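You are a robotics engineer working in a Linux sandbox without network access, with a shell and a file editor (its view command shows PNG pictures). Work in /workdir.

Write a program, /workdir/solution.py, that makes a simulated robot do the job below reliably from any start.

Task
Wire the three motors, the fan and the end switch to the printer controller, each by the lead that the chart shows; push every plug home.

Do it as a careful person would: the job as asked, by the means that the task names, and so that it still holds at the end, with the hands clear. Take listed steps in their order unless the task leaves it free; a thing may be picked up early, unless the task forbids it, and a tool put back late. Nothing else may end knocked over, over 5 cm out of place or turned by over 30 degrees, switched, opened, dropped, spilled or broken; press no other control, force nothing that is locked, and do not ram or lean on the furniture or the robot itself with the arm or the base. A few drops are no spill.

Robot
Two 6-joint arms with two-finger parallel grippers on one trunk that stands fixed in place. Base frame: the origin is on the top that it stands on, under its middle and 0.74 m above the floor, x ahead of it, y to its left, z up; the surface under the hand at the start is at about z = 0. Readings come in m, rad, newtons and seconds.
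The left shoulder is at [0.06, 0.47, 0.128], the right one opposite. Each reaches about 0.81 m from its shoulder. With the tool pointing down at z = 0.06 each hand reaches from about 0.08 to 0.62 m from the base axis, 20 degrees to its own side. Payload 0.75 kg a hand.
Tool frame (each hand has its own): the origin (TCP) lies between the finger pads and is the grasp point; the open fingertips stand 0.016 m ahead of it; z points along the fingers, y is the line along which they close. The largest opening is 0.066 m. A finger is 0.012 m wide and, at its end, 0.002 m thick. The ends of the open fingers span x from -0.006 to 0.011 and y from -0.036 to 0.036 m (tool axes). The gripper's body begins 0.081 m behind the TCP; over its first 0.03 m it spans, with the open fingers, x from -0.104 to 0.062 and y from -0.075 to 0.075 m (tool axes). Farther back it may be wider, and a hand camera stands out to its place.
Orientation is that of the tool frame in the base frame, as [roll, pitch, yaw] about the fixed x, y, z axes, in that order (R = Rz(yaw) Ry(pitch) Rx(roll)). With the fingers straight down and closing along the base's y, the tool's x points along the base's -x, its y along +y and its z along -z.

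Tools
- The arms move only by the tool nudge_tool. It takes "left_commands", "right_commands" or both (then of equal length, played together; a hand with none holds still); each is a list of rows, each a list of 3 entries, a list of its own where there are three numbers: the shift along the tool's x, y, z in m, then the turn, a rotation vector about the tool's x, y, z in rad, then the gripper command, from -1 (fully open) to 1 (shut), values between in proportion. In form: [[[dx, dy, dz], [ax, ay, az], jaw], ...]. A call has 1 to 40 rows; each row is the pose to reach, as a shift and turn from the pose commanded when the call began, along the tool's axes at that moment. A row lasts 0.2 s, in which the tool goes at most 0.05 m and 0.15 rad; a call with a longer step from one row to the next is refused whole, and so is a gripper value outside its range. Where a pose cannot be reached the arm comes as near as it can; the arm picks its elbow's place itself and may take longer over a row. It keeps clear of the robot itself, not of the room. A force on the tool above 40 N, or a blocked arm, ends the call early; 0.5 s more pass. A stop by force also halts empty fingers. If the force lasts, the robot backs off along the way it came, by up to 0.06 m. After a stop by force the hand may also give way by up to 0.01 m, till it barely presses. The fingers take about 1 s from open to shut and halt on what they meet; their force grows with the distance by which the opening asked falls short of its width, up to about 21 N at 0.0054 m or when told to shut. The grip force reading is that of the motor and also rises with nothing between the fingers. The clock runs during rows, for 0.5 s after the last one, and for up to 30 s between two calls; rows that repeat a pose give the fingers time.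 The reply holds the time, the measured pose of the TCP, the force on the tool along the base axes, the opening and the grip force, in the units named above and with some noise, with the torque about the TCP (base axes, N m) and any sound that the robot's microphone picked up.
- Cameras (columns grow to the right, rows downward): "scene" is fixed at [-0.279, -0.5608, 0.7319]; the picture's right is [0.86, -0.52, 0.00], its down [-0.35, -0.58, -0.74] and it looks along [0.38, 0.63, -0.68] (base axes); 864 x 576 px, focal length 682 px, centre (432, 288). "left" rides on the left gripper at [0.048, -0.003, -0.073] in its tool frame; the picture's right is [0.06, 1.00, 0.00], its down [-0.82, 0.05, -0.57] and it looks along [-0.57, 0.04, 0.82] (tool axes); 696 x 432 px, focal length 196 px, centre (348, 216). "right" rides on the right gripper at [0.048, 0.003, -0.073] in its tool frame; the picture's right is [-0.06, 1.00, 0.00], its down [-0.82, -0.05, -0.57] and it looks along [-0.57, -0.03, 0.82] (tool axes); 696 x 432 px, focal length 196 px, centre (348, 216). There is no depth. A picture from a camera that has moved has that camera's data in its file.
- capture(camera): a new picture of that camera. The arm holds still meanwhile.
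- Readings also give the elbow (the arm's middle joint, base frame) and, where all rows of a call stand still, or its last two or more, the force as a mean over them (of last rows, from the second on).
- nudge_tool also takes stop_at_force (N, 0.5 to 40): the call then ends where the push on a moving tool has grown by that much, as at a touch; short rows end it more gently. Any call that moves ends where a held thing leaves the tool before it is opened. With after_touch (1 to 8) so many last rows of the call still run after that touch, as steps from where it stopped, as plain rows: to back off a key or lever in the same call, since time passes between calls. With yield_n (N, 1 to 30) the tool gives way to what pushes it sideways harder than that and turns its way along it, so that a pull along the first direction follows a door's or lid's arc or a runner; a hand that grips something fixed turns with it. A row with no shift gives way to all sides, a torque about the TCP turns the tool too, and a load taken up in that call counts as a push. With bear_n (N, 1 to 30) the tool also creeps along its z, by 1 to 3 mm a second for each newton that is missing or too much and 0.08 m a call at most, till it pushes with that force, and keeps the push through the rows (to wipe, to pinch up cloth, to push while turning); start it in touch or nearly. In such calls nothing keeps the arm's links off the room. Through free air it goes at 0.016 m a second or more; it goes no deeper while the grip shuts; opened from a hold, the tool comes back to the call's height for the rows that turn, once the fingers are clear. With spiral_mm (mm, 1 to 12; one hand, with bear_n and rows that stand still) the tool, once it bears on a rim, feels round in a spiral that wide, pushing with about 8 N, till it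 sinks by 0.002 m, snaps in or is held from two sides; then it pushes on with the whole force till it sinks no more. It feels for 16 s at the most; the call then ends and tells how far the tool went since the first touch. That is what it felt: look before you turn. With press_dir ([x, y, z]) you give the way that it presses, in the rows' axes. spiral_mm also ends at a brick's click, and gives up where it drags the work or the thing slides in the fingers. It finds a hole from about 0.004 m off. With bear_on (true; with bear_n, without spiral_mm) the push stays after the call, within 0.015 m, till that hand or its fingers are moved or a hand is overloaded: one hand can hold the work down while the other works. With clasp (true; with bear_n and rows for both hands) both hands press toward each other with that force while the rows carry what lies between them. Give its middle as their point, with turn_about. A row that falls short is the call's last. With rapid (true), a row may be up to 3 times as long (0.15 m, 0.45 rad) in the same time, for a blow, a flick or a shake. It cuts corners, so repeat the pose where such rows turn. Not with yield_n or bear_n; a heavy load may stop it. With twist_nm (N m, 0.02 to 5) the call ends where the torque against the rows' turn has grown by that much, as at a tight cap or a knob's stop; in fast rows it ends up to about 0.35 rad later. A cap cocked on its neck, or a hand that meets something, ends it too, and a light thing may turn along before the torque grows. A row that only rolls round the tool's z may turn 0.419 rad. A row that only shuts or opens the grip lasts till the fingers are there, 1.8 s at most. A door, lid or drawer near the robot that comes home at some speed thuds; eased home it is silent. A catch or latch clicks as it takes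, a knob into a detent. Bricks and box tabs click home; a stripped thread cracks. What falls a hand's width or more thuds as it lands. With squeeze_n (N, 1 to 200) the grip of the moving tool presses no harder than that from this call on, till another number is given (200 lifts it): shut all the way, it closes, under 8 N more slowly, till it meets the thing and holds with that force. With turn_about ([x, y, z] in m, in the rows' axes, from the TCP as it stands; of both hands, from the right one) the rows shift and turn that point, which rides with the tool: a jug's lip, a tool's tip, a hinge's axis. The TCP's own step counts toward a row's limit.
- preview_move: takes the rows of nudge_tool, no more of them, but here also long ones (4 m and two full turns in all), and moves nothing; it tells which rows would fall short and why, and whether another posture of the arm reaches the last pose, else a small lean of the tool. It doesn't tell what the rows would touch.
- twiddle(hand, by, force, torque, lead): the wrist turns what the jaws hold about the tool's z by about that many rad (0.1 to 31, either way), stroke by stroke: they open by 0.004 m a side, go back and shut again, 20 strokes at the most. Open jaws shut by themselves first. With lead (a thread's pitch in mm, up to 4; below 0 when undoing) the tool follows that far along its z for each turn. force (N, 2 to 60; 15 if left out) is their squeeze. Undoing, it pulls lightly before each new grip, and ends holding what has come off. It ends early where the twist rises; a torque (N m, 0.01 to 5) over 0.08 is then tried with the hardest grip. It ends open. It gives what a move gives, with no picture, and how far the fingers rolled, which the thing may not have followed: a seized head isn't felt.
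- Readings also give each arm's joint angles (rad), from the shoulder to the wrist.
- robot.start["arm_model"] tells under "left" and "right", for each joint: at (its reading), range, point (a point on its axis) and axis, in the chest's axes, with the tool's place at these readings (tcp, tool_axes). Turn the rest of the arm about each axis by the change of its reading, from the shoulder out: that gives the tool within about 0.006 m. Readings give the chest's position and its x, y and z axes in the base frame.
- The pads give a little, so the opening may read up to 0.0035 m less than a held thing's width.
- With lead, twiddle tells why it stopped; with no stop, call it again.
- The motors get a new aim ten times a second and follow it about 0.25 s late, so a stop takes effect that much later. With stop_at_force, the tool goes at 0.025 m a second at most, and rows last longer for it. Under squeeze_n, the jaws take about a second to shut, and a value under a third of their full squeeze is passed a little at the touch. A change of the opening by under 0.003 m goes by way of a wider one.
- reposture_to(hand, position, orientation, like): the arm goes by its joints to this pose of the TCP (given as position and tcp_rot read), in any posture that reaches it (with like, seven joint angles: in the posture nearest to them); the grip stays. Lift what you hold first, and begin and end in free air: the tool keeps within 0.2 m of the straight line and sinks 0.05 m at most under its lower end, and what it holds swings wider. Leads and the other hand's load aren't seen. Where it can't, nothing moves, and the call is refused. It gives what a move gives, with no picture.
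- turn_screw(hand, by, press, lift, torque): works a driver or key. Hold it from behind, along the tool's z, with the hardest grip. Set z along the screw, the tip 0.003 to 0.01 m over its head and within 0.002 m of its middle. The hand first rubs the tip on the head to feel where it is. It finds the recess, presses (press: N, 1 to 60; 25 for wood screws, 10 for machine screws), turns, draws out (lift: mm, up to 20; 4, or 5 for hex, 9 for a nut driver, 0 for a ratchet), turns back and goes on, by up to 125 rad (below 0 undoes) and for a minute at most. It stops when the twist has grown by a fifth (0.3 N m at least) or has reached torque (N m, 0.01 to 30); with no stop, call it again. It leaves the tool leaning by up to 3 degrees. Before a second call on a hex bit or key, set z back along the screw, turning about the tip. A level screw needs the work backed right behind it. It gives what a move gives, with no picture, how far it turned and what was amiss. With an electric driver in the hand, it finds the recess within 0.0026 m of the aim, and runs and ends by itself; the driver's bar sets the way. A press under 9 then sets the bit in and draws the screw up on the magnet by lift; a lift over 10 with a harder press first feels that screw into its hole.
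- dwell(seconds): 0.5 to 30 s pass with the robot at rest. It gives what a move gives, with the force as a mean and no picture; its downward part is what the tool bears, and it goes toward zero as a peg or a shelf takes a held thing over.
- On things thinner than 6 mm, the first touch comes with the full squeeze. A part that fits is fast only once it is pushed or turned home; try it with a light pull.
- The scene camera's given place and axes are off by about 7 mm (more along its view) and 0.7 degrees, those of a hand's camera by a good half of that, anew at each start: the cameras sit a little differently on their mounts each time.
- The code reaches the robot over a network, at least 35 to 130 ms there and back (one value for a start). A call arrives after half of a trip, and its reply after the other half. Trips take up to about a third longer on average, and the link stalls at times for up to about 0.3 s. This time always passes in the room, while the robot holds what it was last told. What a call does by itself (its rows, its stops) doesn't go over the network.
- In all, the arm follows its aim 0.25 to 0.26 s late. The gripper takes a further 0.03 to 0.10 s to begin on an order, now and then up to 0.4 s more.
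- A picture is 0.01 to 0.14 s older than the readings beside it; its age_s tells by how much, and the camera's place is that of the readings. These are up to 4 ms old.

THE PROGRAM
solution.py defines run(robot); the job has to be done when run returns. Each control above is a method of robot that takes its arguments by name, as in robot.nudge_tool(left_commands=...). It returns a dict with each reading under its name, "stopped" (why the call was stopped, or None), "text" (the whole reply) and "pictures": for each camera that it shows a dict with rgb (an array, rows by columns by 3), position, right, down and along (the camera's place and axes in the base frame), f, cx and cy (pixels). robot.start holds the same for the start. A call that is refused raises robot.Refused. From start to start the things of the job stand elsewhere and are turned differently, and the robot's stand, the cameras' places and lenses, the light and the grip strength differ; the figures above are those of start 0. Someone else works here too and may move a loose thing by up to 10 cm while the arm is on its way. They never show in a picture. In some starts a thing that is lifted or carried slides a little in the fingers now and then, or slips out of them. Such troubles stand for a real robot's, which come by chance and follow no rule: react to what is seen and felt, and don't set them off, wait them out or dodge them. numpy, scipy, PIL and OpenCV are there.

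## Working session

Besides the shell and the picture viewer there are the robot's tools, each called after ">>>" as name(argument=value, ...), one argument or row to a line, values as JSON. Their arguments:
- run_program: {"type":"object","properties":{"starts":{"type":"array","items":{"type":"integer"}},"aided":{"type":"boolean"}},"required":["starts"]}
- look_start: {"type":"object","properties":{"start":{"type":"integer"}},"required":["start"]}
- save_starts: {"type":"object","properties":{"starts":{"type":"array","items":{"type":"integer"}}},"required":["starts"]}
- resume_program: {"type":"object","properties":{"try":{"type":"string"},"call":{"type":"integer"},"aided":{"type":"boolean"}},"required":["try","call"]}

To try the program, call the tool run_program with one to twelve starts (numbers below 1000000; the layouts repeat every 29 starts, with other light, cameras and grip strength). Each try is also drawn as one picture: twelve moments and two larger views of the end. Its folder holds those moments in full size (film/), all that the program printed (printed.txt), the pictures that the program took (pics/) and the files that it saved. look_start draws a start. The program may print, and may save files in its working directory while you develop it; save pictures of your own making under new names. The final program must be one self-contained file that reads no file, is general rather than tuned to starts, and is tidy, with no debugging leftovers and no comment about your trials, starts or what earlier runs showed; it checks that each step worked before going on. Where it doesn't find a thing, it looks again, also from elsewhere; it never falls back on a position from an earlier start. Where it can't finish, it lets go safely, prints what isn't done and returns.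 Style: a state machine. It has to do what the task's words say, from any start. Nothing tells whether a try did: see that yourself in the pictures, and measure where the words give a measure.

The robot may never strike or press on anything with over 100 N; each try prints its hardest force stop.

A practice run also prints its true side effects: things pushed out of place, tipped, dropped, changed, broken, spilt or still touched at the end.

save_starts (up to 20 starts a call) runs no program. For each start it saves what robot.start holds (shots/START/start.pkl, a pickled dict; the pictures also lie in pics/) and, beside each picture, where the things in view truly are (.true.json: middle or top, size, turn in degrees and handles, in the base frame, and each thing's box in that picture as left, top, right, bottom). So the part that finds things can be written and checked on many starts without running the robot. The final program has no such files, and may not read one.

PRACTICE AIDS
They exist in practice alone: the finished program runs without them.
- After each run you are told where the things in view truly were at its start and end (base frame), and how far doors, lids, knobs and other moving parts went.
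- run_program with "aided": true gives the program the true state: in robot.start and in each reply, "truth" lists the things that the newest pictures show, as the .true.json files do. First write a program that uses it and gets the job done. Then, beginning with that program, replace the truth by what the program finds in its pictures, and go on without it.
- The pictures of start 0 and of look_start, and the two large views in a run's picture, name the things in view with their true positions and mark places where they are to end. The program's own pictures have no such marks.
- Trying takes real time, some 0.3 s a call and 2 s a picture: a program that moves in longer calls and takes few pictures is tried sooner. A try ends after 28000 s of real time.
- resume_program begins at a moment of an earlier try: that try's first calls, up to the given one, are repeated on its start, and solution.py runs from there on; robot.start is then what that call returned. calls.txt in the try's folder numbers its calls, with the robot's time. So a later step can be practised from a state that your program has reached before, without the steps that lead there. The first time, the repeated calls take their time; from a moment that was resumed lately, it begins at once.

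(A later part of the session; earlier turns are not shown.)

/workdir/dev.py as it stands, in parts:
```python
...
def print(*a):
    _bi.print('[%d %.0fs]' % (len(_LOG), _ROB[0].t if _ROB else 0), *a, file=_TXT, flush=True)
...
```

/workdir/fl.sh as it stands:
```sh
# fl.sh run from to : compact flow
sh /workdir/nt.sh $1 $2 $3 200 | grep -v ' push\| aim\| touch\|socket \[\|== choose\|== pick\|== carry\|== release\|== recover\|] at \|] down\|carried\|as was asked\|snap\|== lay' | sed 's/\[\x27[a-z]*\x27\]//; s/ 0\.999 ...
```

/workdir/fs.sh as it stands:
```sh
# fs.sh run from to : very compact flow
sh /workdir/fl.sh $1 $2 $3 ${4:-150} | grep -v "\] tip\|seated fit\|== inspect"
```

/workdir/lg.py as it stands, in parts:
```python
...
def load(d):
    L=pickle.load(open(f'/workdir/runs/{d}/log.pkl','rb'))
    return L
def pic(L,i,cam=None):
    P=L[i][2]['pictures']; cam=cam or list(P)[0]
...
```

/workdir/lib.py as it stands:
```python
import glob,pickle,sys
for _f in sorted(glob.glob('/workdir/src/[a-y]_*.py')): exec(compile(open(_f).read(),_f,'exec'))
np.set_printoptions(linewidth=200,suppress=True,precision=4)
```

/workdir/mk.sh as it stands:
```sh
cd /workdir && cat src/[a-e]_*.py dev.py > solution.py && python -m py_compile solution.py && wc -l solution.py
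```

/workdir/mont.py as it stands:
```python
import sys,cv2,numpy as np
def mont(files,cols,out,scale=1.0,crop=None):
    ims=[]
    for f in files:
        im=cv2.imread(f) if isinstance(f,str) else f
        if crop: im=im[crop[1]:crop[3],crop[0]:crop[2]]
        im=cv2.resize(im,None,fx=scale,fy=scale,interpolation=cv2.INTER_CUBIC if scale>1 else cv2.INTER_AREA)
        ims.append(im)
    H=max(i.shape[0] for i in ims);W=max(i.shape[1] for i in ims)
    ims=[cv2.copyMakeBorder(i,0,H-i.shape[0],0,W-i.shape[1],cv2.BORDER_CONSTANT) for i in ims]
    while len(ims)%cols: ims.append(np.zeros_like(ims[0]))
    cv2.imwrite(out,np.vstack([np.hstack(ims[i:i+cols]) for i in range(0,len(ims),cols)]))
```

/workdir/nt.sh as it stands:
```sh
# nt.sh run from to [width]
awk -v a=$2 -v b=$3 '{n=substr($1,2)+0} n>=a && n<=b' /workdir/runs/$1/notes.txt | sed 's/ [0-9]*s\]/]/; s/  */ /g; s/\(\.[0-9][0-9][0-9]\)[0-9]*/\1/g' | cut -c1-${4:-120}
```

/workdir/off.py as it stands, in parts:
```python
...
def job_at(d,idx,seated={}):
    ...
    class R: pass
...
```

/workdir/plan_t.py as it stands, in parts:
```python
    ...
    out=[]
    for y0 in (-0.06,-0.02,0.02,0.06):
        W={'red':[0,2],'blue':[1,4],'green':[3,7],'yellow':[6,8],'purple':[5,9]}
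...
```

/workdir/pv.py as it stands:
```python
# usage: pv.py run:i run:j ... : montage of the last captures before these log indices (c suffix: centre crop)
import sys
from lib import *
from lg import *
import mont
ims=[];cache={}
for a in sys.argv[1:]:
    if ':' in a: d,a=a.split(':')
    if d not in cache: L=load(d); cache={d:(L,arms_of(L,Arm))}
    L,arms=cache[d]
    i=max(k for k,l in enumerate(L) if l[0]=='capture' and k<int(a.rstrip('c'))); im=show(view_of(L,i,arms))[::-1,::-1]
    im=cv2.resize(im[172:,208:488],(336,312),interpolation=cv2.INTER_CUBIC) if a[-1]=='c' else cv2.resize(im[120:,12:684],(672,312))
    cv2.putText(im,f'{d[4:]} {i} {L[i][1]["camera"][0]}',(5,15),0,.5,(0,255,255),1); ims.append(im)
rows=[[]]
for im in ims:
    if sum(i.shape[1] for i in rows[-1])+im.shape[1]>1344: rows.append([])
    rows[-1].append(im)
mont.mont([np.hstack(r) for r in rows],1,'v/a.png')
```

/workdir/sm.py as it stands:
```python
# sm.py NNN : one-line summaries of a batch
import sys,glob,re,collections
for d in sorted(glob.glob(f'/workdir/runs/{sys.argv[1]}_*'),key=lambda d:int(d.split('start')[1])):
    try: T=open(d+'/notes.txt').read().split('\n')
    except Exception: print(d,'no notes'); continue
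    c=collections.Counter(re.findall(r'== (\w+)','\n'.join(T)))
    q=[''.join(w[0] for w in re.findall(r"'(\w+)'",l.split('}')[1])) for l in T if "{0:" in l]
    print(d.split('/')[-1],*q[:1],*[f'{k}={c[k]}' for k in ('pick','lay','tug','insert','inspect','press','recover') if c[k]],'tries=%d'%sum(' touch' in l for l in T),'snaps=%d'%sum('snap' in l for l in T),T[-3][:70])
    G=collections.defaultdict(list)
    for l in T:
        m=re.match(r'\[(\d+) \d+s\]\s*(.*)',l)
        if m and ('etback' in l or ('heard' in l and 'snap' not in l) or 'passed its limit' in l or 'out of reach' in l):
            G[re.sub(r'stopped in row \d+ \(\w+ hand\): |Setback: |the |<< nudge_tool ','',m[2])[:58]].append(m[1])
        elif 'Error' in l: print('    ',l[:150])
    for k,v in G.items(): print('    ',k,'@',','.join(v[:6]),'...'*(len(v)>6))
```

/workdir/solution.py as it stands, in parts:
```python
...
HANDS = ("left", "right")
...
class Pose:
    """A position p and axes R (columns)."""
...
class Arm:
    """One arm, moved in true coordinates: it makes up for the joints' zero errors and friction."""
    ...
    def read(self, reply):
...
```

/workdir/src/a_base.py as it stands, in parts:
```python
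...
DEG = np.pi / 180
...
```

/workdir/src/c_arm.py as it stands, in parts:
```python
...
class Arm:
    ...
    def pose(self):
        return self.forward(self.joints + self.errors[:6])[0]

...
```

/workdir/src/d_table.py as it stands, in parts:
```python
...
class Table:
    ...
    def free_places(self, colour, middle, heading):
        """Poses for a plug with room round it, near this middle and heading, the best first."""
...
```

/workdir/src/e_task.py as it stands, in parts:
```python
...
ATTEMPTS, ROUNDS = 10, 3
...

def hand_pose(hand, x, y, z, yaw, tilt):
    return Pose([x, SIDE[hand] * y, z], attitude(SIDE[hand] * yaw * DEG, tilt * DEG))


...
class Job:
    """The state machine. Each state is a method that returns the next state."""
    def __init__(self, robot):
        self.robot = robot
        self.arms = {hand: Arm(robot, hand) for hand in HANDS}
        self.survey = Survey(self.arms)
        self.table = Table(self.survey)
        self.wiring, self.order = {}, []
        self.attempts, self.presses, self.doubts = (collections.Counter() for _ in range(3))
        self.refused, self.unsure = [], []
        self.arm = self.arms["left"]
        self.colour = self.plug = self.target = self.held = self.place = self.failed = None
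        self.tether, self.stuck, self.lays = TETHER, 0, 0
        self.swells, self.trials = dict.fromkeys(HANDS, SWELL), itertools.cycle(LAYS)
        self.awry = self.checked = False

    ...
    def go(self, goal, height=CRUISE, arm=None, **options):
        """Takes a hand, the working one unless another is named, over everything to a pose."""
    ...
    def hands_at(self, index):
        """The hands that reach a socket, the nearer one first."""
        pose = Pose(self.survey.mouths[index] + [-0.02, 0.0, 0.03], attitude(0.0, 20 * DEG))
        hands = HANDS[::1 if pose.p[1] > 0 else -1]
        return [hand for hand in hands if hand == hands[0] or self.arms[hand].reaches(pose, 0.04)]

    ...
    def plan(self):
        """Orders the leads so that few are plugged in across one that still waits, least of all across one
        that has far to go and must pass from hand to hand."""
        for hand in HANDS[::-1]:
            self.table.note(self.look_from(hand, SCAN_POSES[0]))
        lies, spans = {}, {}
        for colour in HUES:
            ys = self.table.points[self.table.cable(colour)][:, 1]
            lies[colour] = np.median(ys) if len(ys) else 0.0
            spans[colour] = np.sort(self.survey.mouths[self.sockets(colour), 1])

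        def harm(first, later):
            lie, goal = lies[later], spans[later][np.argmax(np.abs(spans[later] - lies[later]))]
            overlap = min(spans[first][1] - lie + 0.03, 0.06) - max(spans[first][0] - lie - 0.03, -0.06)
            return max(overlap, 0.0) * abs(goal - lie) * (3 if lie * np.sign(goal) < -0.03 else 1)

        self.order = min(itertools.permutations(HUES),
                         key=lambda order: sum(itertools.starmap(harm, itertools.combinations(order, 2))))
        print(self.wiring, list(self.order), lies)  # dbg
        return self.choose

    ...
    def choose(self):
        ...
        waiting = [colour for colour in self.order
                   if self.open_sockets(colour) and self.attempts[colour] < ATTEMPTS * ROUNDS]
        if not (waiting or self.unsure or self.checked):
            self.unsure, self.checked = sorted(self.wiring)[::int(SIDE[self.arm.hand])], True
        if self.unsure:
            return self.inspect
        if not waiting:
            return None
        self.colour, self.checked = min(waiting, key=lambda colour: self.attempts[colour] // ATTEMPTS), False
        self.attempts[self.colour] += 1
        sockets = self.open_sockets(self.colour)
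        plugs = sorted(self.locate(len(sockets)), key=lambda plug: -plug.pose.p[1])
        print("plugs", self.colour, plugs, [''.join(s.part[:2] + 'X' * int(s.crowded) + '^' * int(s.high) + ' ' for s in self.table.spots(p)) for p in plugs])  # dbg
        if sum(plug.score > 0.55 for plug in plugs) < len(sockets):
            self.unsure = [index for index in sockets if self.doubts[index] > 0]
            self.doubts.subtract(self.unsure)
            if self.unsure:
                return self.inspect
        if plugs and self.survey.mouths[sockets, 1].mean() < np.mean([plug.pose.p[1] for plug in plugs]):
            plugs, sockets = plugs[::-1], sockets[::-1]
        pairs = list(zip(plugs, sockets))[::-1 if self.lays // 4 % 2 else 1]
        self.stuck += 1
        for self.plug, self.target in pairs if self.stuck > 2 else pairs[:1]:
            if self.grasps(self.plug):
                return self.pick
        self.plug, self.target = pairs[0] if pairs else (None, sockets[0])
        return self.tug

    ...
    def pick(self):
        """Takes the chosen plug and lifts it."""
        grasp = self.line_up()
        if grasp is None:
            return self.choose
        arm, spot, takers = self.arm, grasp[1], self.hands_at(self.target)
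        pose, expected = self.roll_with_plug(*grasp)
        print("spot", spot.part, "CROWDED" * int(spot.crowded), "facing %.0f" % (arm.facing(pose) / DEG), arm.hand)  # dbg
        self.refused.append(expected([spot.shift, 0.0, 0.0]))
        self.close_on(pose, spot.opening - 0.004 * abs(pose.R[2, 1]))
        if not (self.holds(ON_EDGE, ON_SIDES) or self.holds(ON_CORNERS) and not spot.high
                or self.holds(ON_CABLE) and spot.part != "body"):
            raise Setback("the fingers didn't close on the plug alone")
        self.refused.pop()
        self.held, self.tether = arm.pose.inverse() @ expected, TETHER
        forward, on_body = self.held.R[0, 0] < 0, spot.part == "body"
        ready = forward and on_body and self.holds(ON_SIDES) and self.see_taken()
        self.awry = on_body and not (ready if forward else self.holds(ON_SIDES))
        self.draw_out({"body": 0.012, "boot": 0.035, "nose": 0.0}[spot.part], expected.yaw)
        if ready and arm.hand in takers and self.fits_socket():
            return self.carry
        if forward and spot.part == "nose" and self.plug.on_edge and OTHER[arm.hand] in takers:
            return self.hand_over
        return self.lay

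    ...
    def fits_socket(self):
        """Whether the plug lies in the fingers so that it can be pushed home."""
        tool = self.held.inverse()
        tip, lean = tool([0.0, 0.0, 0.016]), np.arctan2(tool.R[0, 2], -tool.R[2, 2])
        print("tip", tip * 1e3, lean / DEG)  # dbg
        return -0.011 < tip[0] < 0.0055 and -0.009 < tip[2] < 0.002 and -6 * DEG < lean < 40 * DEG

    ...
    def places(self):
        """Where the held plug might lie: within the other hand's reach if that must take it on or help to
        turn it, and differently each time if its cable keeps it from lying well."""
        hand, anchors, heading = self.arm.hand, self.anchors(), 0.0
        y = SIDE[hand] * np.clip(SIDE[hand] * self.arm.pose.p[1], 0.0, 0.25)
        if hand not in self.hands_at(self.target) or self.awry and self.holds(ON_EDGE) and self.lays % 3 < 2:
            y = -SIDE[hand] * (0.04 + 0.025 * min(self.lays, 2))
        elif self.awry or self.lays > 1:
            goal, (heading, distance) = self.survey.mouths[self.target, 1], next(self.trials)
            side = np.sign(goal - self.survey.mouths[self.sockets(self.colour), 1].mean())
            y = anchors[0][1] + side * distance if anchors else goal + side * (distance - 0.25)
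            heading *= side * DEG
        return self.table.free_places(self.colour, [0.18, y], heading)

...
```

```bash
cd /workdir && sed -i 's/for y0 in (-0.06,-0.02,0.02,0.06)/for y0 in (-0.05,0,0.05)/; s/return (ov(lie-.06,lie+.06).*/return ov(lie-.06,lie+.06) * abs(goal - lie)**2 * (K if relay else 1)/' plan_t.py && OMP_NUM_THREADS=1 python plan_t.py 1; OMP_NUM_THREADS=1 python plan_t.py 1.5; grep -h "{0:" runs/015_*/notes.txt | sed 's/.*\] {/{/; s/array//g' | cut -c1-220
```

```text
0 ypgrb rypgb rypgb | 1 gpryb pgbry rypgb | 2 rpygb rpygb rypgb | 3 rypgb rpygb rpygb | 4 pgryb rypgb rypgb | 5 rypgb rypgb rypgb | 6 rypgb rpygb rpygb | 7 ypgrb ypgrb rypgb | 8 rypgb rypgb rpygb | 9 pygrb rpygb rypgb | 10 ypgrb rypgb rpygb | 11 rypgb rypgb rypgb | 12 rypgb rypgb rypgb | 13 rypgb rypgb rypgb | 14 rypgb rpygb rpygb | 15 ypgrb rypgb rpygb | 16 rypgb rpygb rpygb | 17 rypgb rypgb rypgb | 18 ypgrb rypgb rypgb | 19 rypgb rypgb rpygb | 
0 pgryb rypgb rypgb | 1 gpryb pgbry rypgb | 2 rpygb rpygb rypgb | 3 rypgb rpygb rpygb | 4 pgryb rypgb rypgb | 5 rypgb rypgb rypgb | 6 rypgb rpygb rpygb | 7 ypgrb pgryb rypgb | 8 rypgb rypgb rpygb | 9 pygrb pgbry rypgb | 10 ypgrb rypgb rpygb | 11 rypgb rypgb rypgb | 12 rypgb rypgb rypgb | 13 rypgb rypgb rypgb | 14 rypgb rpygb rpygb | 15 ypgrb ypgrb rpygb | 16 rypgb rpygb rpygb | 17 rypgb rypgb rypgb | 18 ypgrb rypgb rypgb | 19 rypgb rypgb rpygb | 
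{'red': ([-0.238, -0.118]), 'yellow': ([-0.39, -0.27]), 'green': ([-0.05,  0.07]), 'blue': ([0.118, 0.238]), 'purple': ([-0.086,  0.034])}
{'red': ([-0.218, -0.098]), 'yellow': ([-0.292, -0.172]), 'green': ([0.14, 0.26]), 'blue': ([0.186, 0.306]), 'purple': ([-0.015,  0.105])}
{'red': ([-0.226, -0.106]), 'yellow': ([-0.352, -0.232]), 'green': ([0.086, 0.206]), 'blue': ([0.234, 0.354]), 'purple': ([-0.218, -0.098])}
{'red': ([-0.245, -0.125]), 'yellow': ([-0.384, -0.264]), 'green': ([0.082, 0.202]), 'blue': ([0.424, 0.544]), 'purple': ([-0.04,  0.08])}
{'red': ([-0.274, -0.154]), 'yellow': ([-0.244, -0.124]), 'green': ([0.036, 0.156]), 'blue': ([0.222, 0.342]), 'purple': ([-0.048,  0.072])}
{'red': ([-0.066,  0.054]), 'yellow': ([-0.38, -0.26]), 'green': ([0.056, 0.176]), 'blue': ([0.307, 0.427]), 'purple': ([0.032, 0.152])}
{'red': ([-0.164, -0.044]), 'yellow': ([-0.382, -0.262]), 'green': ([0.152, 0.272]), 'blue': ([0.166, 0.286]), 'purple': ([-0.086,  0.034])}
{'red': ([-0.048,  0.072]), 'yellow': ([-0.404, -0.284]), 'green': ([0.033, 0.153]), 'blue': ([0.246, 0.366]), 'purple': ([-0.118,  0.002])}
```

```bash
cd /workdir && python - <<'E'
def between(f,a,b,new):
    s=open(f).read(); i=s.index(a); j=s.index(b,i); open(f,'w').write(s[:i]+new+s[j:])
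T='src/e_task.py'
between(T,'''        """Orders the leads so''',"        for hand in HANDS[::-1]",'''        """Orders the leads so that few are plugged in across one that still waits, least of all if it has far to go."""
''')
between(T,"        def harm(first","        self.order = min",'''        def harm(first, later):
            low, high = np.clip(spans[first] + [-0.03, 0.03] - lies[later], -0.06, 0.06)
            return (high - low) * np.abs(spans[later] - lies[later]).max() ** 2

''')
E
cat > exp_resume.py <<'E'


def run(robot):
    job = Job(robot)
    job.survey.state[:] = STATE
    job.survey.guess[24:26] = STATE[24:26]
    job.survey.spread *= 0.2; job.survey.guess[:] = STATE; job.survey.covariance = np.diag(job.survey.spread ** 2) * 0.1
    for k, hand in enumerate(HANDS):
        job.arms[hand].errors = job.survey.state[12 * k:12 * k + 12].copy()
        job.arms[hand].posture = POSTURE[k]
        job.arms[hand].opening = job.arms[hand].width
    job.survey.sightings = SIGHT
    job.wiring = {0:'red',1:'blue',2:'red',3:'green',4:'blue',5:'purple',6:'yellow',7:'green',8:'yellow',9:'purple'}
    job.table.seated = {k: job.wiring[k] for k in SEATED}
    job.order = ORDER
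    job.arm = job.arms[HAND]
    job.find_sockets = job.choose
    job.checked = True
    job.run()
E
cat > mkres.py <<'E'
# mkres.py run hand seated : solution.py that carries on from a resumed moment
import sys,pickle
from off import *
j=job_at(sys.argv[1],[]); L=load(sys.argv[1])
st={k:v for k,v in L[0][2].items() if k=='arm_model' or k.startswith('chest')}
mounts={h:(a.mount.p.tolist(),a.mount.R.tolist()) for h,a in j.arms.items()}
pre=f'''
STATE=np.array({j.survey.state.tolist()}); POSTURE={[L[0][2][h+"_joint angles"] for h in HANDS]!r}
SIGHT=[(h,np.array(q),i,np.array(p)) for h,q,i,p in {[(h,q.tolist(),[int(x) for x in i],p.tolist()) for h,q,i,p in j.survey.sightings]!r}]
HAND={sys.argv[2]!r}; SEATED={[int(c) for c in sys.argv[3]]}; ORDER=['red','yellow','purple','green','blue']
_ST={st!r}; _MO={mounts!r}
_ai=Arm.__init__
def _ai2(self,robot,hand):
    robot.start.update(_ST)
    if hand not in robot.start.get('pictures',{{}}): robot.start.setdefault('pictures',{{}}).update(robot.capture(camera=hand)['pictures'])
    _ai(self,robot,hand); self.mount=Pose(*_MO[hand])
Arm.__init__=_ai2
'''
import glob
open('solution.py','w').write(''.join(open(f).read() for f in sorted(glob.glob('src/[a-e]_*.py')))+pre+open('exp_resume.py').read()+open('dev.py').read())
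E
OMP_NUM_THREADS=1 python mkres.py 015_start6 right 025689 && python -m py_compile solution.py; sed -n 418,424p runs/015_start6/calls.txt
```

```text
418 551.9 s nudge_tool
419 553.2 s nudge_tool
420 553.3 s preview_move
421 554.6 s nudge_tool
422 554.8 s preview_move
423 557.1 s nudge_tool
424 557.2 s capture
```

>>> resume_program(
  try="015_start6",
  call=421,
  aided=true,
)

```text
start 6: the program ran to its end; ended at 2325 s after 1093 calls; force stops 1, the hardest at 52 N; side effects: none; picture: runs/017_start6/film.png
truly, at the start (base frame, m): red lead middle [0.047, -0.208, 0.003]; red plug middle [0.139, -0.124, 0.006], turned -69.0 degrees; red plug middle [0.17, -0.198, 0.006], turned -68.0 degrees; blue lead middle [0.062, 0.266, 0.003]; blue plug middle [0.132, 0.368, 0.006], turned -53.0 degrees; blue plug middle [0.18, 0.304, 0.006], turned -53.0 degrees; green lead middle [0.065, 0.1, 0.003]; green plug middle [0.158, 0.181, 0.006], turned -67.0 degrees; green plug middle [0.189, 0.107, 0.006], turned -69.0 degrees; yellow lead middle [-0.024, -0.235, 0.002]; yellow plug middle [0.09, -0.182, 0.006], turned -81.0 degrees; yellow plug middle [0.096, -0.265, 0.006], turned -84.0 degrees; purple lead middle [0.076, -0.003, 0.004]; purple plug middle [0.2, 0.003, 0.006], turned -105.0 degrees; purple plug middle [0.178, -0.073, 0.006], turned -104.0 degrees; wiring chart middle [0.517, -0.089, 0.133], turned -87.0 degrees
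truly, at the end (base frame, m): red lead middle [0.19, 0.129, 0.017]; red plug middle [0.277, 0.27, 0.03], turned -90.0 degrees; red plug middle [0.277, 0.08, 0.03], turned -90.0 degrees; blue lead middle [0.165, 0.088, 0.014]; blue plug middle [0.276, 0.175, 0.03], turned -90.0 degrees; blue plug middle [0.276, 0.0, 0.03], turned -90.0 degrees; green lead middle [0.211, -0.046, 0.027]; green plug middle [0.276, -0.175, 0.03], turned -91.0 degrees; green plug middle [0.276, 0.04, 0.03], turned -90.0 degrees; yellow lead middle [0.194, -0.14, 0.015]; yellow plug middle [0.276, -0.08, 0.03], turned -90.0 degrees; yellow plug middle [0.276, -0.265, 0.03], turned -90.0 degrees; purple lead middle [0.232, -0.174, 0.027]; purple plug middle [0.276, -0.04, 0.03], turned 91.0 degrees; purple plug middle [0.276, -0.35, 0.03], turned 90.0 degrees; wiring chart middle [0.517, -0.089, 0.133], turned -87.0 degrees
[1094 2324s] All five leads are plugged in.
```

```bash
cd /workdir && python sm.py 017; sh fs.sh 017_start6 0 2000 150 | cut -c1-140 | sed -n 1,60p
```

```text
017_start6 pick=17 lay=12 tug=8 insert=7 inspect=19 press=5 recover=4 tries=7 snaps=7 [1094 2324s] All five leads are plugged in.
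     fingers didn't close on cable @ 172,856,901 
     ['force on tool passed its limit at 52 N (readings are fro @ 242 
     ['heard: pop'] @ 245 
     ['heard: pop, pop'] @ 248 
     there is no free place for plug @ 461 
[6] plugs green [<green 0.163 0.175 z5.6 yaw93 s0.75>, <green 0.150 -0.066 z7.1 yaw-68 s0.90 R8>] ['bo bo noX ', 'bo bo no ']
[9] near <green 0.150 -0.066 z9.1 yaw-70 s0.74 R-61> bo bo no 
[15] near <green 0.150 -0.066 z9.5 yaw-70 s0.77 R-60> bo bo no 
[16] spot body facing -70 right
[20] width 0.010 [-0.1 -1.1 1.6]
[23] lay at [0.18 0.032 0.006] 0.0 AWRY
[34] plugs green [<green 0.184 0.172 z5.6 yaw54 s0.83>, <green 0.189 0.028 z7.9 yaw-23 s0.69 R88>] ['bo bo no ', 'bo bo no ']
[40] near <green 0.191 0.028 z10.0 yaw-23 s0.80 R-67> bo bo no 
[41] spot nose facing -23 left
[45] width 0.009 [ 0.1 -1.2 4.5]
[47] == hand_over  7 left
[53] offered (array([-1.298, 1.536, -1.581, 1.055, 2.684, -3.937]), 0.932)
[55] offered (array([-1.481, -1.533, 1.123, 0.147, 0.788, 0.091]), 0.958)
[59] width 0.014 [-1.5 -7.1 0.2] [ 2.4 -6.4 -1.9]
[64] held [-1.404 -0.371 15.789] [42.48 -8.249 0.118] 0.960 -0.307
[67] == insert  7 right
[70] held [-1.521 -0.446 16.025] [ 0.156 -0.607 0.365] -0.360
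[91] plugs green [<green 0.268 0.047 z6.0 yaw67 s0.86>] ['bo bo noX ']
[91] == tug  3 left
[99] width 0.001 [-0.6 1.3 5.5]
[102] lay at [ 0.18 -0.024 0.006] -25.000 
[113] plugs green [<green 0.177 0.017 z8.0 yaw43 s0.55 R89>] ['bo^ bo noX ']
[116] nothing near
[132] plugs green [<green 0.177 0.011 z10.0 yaw67 s0.66 R51>] ['bo^ bo noX ']
[135] nothing near
[138] plugs green [<green 0.213 0.011 z8.3 yaw140 s0.79 R90>] ['bo bo noX ']
[143] near <green 0.222 0.002 z8.6 yaw130 s0.37 R86> bo bo noX 
[144] spot body facing -50 left
[148] width 0.011 [-1.6 3.2 3.4]
[151] lay at [ 0.172 -0.065 0.006] 0.0 AWRY
[164] plugs green [<green 0.256 0.024 z7.9 yaw97 s0.68 R84>] ['bo bo no ']
[164] == tug  3 left
[172] width 0.0 [-1.9 -3.9 10.2]
[172] Setback: the fingers didn't close on the cable
[179] plugs green [<green 0.253 0.017 z7.9 yaw90 s0.71 R84>] ['bo bo no ']
[179] == tug  3 left
[187] width 0.000 [-0.7 -3.1 7.4]
[191] lay at [0.212 0.003 0.006] 59.999 
[203] plugs green [<green 0.240 -0.006 z8.0 yaw61 s0.84 R88>] ['bo boX no ']
[207] near <green 0.239 -0.006 z8.2 yaw62 s0.76 R-89> bo boX no 
[208] spot body facing 62 left
[212] width 0.010 [-2.3 4.1 5. ]
[215] lay at [ 0.164 -0.074 0.006] 0.0 AWRY
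[231] plugs green [<green 0.204 -0.061 z5.7 yaw-131 s0.57>] ['bo^ boX noX ']
[237] near <green 0.199 -0.067 z7.2 yaw-135 s0.41 R-8> bo^ boX noX 
[238] spot body facing -135 left
[242] << nudge_tool ['stopped in row 1 (left hand): the force on the tool passed its limit at 52 N (the readings are from after the stop); t
[242] width 0.013 [ 2.2 -4.7 5.8]
[243] held [-3.434 -0.139 27.139] [ -17.705 -7.142 -133.062] 0.537 -0.438
[245] << nudge_tool ['heard: pop']
[246] lay at [0.188 0.087 0.006] 75.0 
[248] << nudge_tool ['heard: pop, pop']
[258] == press  0 left
[263] width 0.014 [-0.2 -2.1 5.7]
[275] == press  2 left
[280] width 0.014 [-1.3 1.5 3. ]
[300] == press  6 right
[305] width 0.014 [-0.1 0.4 4.4]
[332] plugs purple [<purple 0.241 0.053 z8.4 yaw-33 s0.57 R89>, <purple 0.178 -0.243 z6.1 yaw-129 s0.79>] ['bo^ boX noX ', 'bo boX no ']
[335] near <purple 0.182 -0.238 z8.2 yaw-129 s0.67> bo^ bo no 
```

```bash
cd /workdir && python pv.py 017_start6:6 56 91 113 164 237; sh nt.sh 017_start6 236 246 250
```

```text
[237] near <green 0.199 -0.067 z7.2 yaw-135 s0.41 R-8> bo^ boX noX 
[238] spot body facing -135 left
[241] at [ 0.544 0.585 -2.031] [0. 0.9 4.7]
[242] << nudge_tool ['stopped in row 1 (left hand): the force on the tool passed its limit at 52 N (the readings are from after the stop); the commanded pose is now the measured one']
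[242] width 0.013 [ 2.2 -4.7 5.8]
[243] held [-3.434 -0.139 27.139] [ -17.705 -7.142 -133.062] 0.537 -0.438
[245] << nudge_tool ['heard: pop']
[245] tip [-2.493 0.226 11.385] -4.758
[245] == lay ['green'] 3 left
[246] lay at [0.188 0.087 0.006] 75.0 Traceback (most recent call last):
  File "/workdir/pv.py", line 9, in <module>
    if d not in cache: L=load(d); cache={d:(L,arms_of(L,Arm))}
                                              ~~~~~~~^^^^^^^
  File "/workdir/lg.py", line 10, in arms_of
    r=_R(); r.start=dict(L[0][2]); r.start['pictures']={c:pic(L,0,c) for c in ('left','right')}
                                                          ~~~^^^^^^^
  File "/workdir/lg.py", line 7, in pic
    p=dict(P[cam]); p['rgb']=cv2.imdecode(np.frombuffer(p['rgb'],np.uint8),1); return p
           ~^^^^^
KeyError: 'left'
```

View /workdir/v/a.png

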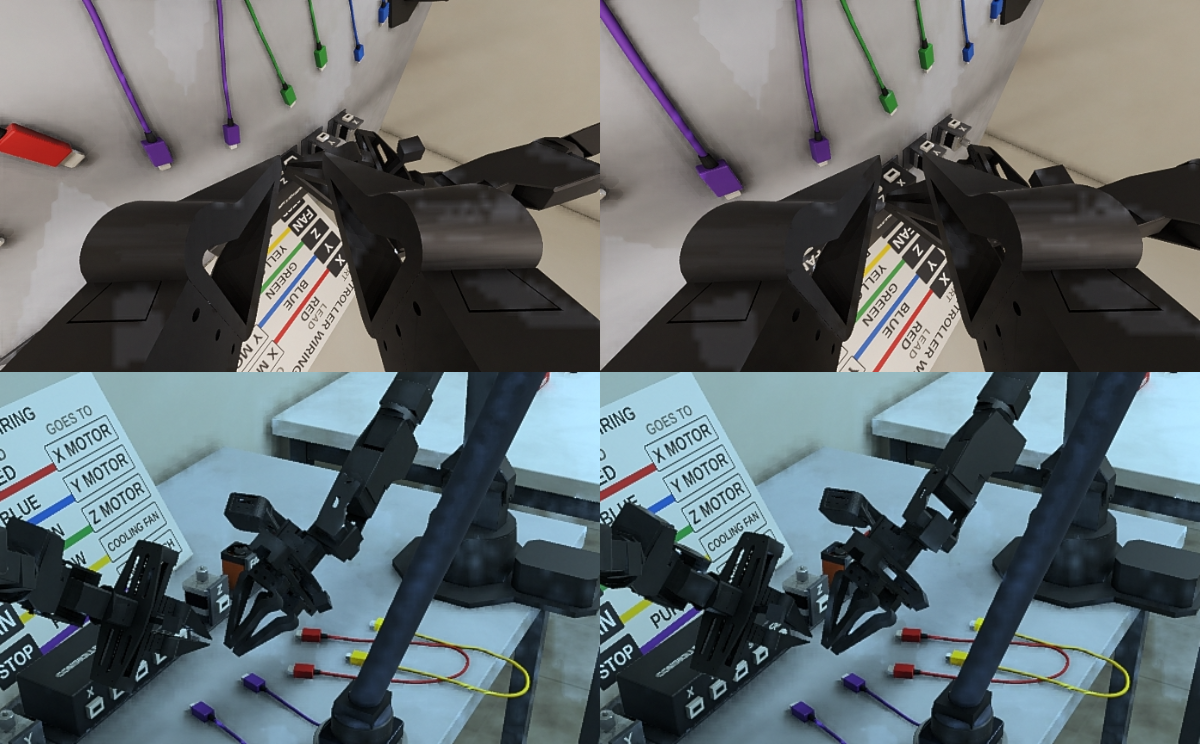

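```bash
cd /workdir && python - <<'E'
s=open('lg.py').read()
s=s.replace("""    return L
""","""    if 'left' not in L[0][2]['pictures']:
        L[0]=load('015_'+d.split('_')[1])[0]
    return L
""",1)
s=s.replace("""    L=pickle.load(open(f'/workdir/runs/{d}/log.pkl','rb'))""","""    L=pickle.load(open(f'/workdir/runs/{d}/log.pkl','rb'))""")
open('lg.py','w').write(s)
E
python pv.py 017_start6:6 56 91 113 164 237
```

```text
(no output)
```

View /workdir/v/a.png

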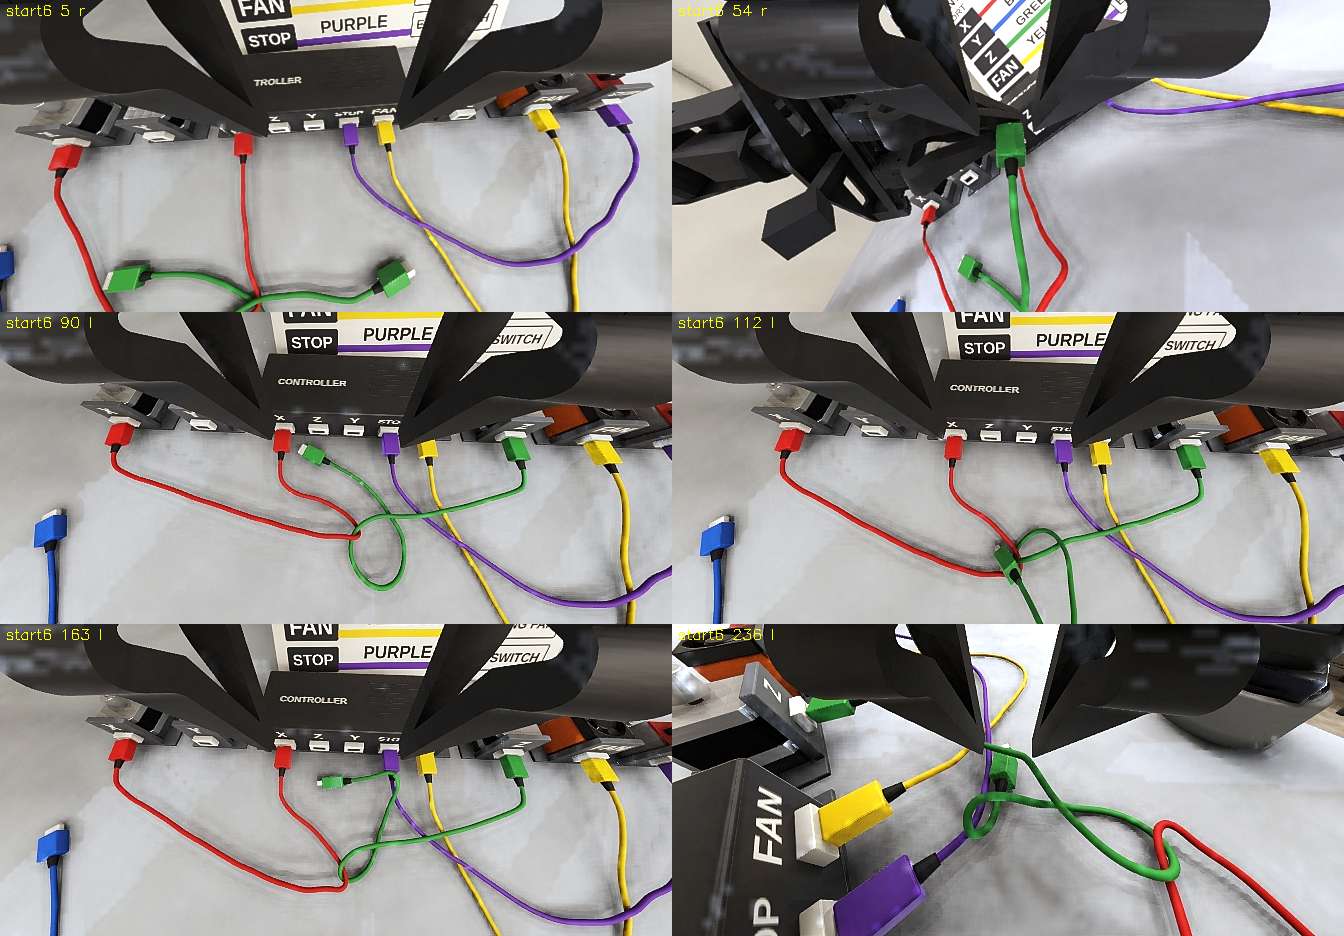

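```bash
cd /workdir && python - <<'E'
def sub(f,a,b):
    s=open(f).read(); assert s.count(a)==1,(f,a,s.count(a)); open(f,'w').write(s.replace(a,b))
def between(f,a,b,new):
    s=open(f).read(); i=s.index(a); j=s.index(b,i); open(f,'w').write(s[:i]+new+s[j:])
T='src/e_task.py'
sub(T,"self.wiring, self.order = {}, []","self.wiring, self.order, self.fences = {}, [], {}")
sub(T,'''        print(self.wiring, list(self.order), lies)  # dbg
''','''        for first, later in itertools.combinations(self.order, 2):
            side = np.sign(spans[later].mean() - lies[later])
            edge = side * np.max(side * spans[first]) + side * 0.04
            if harm(first, later) > 0 and side * lies[later] < -0.03 and np.max(side * spans[later]) > 0.1:
                self.fences[later] = Fence(edge, side)
        print(self.wiring, list(self.order), lies, self.fences)  # dbg
''')
sub(T,'''def hand_pose(''','''class Fence(collections.namedtuple("Fence", "y side")):
    """A line that a plug must be taken across before another lead's loop closes it in."""

    def is_behind(self, pose):
        return self.side * (pose.p[1] - self.y) > 0


def hand_pose(''')
sub(T,'''        self.colour, self.checked = min(waiting, key=lambda colour: self.attempts[colour] // ATTEMPTS), False
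''','''        waiting.sort(key=lambda colour: self.attempts[colour] // ATTEMPTS)
        self.colour, self.checked = [*self.fences, *waiting][0], False
''')
sub(T,'''        pairs = list(zip(plugs, sockets))''','''        fence = self.fences.get(self.colour)
        if fence and (self.attempts[self.colour] > 3 or plugs and fence.is_behind(plugs[0].pose)):
            del self.fences[self.colour]
            self.stuck = self.lays = 0
            return self.choose
        pairs = list(zip(plugs, sockets))''')
sub(T,'''        if ready and arm.hand in takers and self.fits_socket():
''','''        if self.colour in self.fences:
            return self.lay
        if ready and arm.hand in takers and self.fits_socket():
''')
sub(T,'''        if hand not in self.hands_at(self.target) or self.awry''','''        fence = self.fences.get(self.colour)
        if fence:
            places = self.table.free_places(self.colour, [0.16, fence.y + 0.03 * fence.side], fence.side * 25 * DEG)
            return filter(fence.is_behind, places)
        if hand not in self.hands_at(self.target) or self.awry''')
E
sed -n '/def plan/,/def locate/p' src/e_task.py | grep -v dbg; sh mk.sh
```

```text
    def plan(self):
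        """Orders the leads so that few are plugged in across one that still waits, least of all if it has far to go."""
        for hand in HANDS[::-1]:
            self.table.note(self.look_from(hand, SCAN_POSES[0]))
        lies, spans = {}, {}
        for colour in HUES:
            ys = self.table.points[self.table.cable(colour)][:, 1]
            lies[colour] = np.median(ys) if len(ys) else 0.0
            spans[colour] = np.sort(self.survey.mouths[self.sockets(colour), 1])

        def harm(first, later):
            low, high = np.clip(spans[first] + [-0.03, 0.03] - lies[later], -0.06, 0.06)
            return (high - low) * np.abs(spans[later] - lies[later]).max() ** 2

        self.order = min(itertools.permutations(HUES),
                         key=lambda order: sum(itertools.starmap(harm, itertools.combinations(order, 2))))
        for first, later in itertools.combinations(self.order, 2):
            side = np.sign(spans[later].mean() - lies[later])
            edge = side * np.max(side * spans[first]) + side * 0.04
            if harm(first, later) > 0 and side * lies[later] < -0.03 and np.max(side * spans[later]) > 0.1:
                self.fences[later] = Fence(edge, side)
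        return self.choose

    # ------------------------------------------------------------ states: taking a plug

    def choose(self):
        """Finds the next lead's loose plugs and decides which goes where."""
        for arm in self.arms.values():
            if "pop" in arm.heard:
                self.unsure = sorted(self.table.seated)
            arm.heard.clear()
        waiting = [colour for colour in self.order
                   if self.open_sockets(colour) and self.attempts[colour] < ATTEMPTS * ROUNDS]
        if not (waiting or self.unsure or self.checked):
            self.unsure, self.checked = sorted(self.wiring)[::int(SIDE[self.arm.hand])], True
        if self.unsure:
            return self.inspect
        if not waiting:
            return None
        waiting.sort(key=lambda colour: self.attempts[colour] // ATTEMPTS)
        self.colour, self.checked = [*self.fences, *waiting][0], False
        self.attempts[self.colour] += 1
        sockets = self.open_sockets(self.colour)
        plugs = sorted(self.locate(len(sockets)), key=lambda plug: -plug.pose.p[1])
        if sum(plug.score > 0.55 for plug in plugs) < len(sockets):
            self.unsure = [index for index in sockets if self.doubts[index] > 0]
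            self.doubts.subtract(self.unsure)
            if self.unsure:
                return self.inspect
        if plugs and self.survey.mouths[sockets, 1].mean() < np.mean([plug.pose.p[1] for plug in plugs]):
            plugs, sockets = plugs[::-1], sockets[::-1]
        fence = self.fences.get(self.colour)
        if fence and (self.attempts[self.colour] > 3 or plugs and fence.is_behind(plugs[0].pose)):
            del self.fences[self.colour]
            self.stuck = self.lays = 0
            return self.choose
        pairs = list(zip(plugs, sockets))[::-1 if self.lays // 4 % 2 else 1]
        self.stuck += 1
        for self.plug, self.target in pairs if self.stuck > 2 else pairs[:1]:
            if self.grasps(self.plug):
                return self.pick
        self.plug, self.target = pairs[0] if pairs else (None, sockets[0])
        return self.tug

    def locate(self, count):
1674 solution.py
```

```bash
cd /workdir && python - <<'E'
def sub(f,a,b):
    s=open(f).read(); assert s.count(a)==1,(f,a,s.count(a)); open(f,'w').write(s.replace(a,b))
T='src/e_task.py'
sub(T,'''            edge = side * np.max(side * spans[first]) + side * 0.04
            if harm(first, later) > 0 and side * lies[later] < -0.03 and np.max(side * spans[later]) > 0.1:
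                self.fences[later] = Fence(edge, side)
''','''            edge, goal = np.max(side * spans[first]) + 0.04, np.max(side * spans[later])
            if harm(first, later) > 0 and side * lies[later] < -0.03 and edge < 0.03 and goal > 0.1:
                self.fences[later] = Fence(side * edge, side)
''')
E
sh mk.sh
```

```text
1674 solution.py
```

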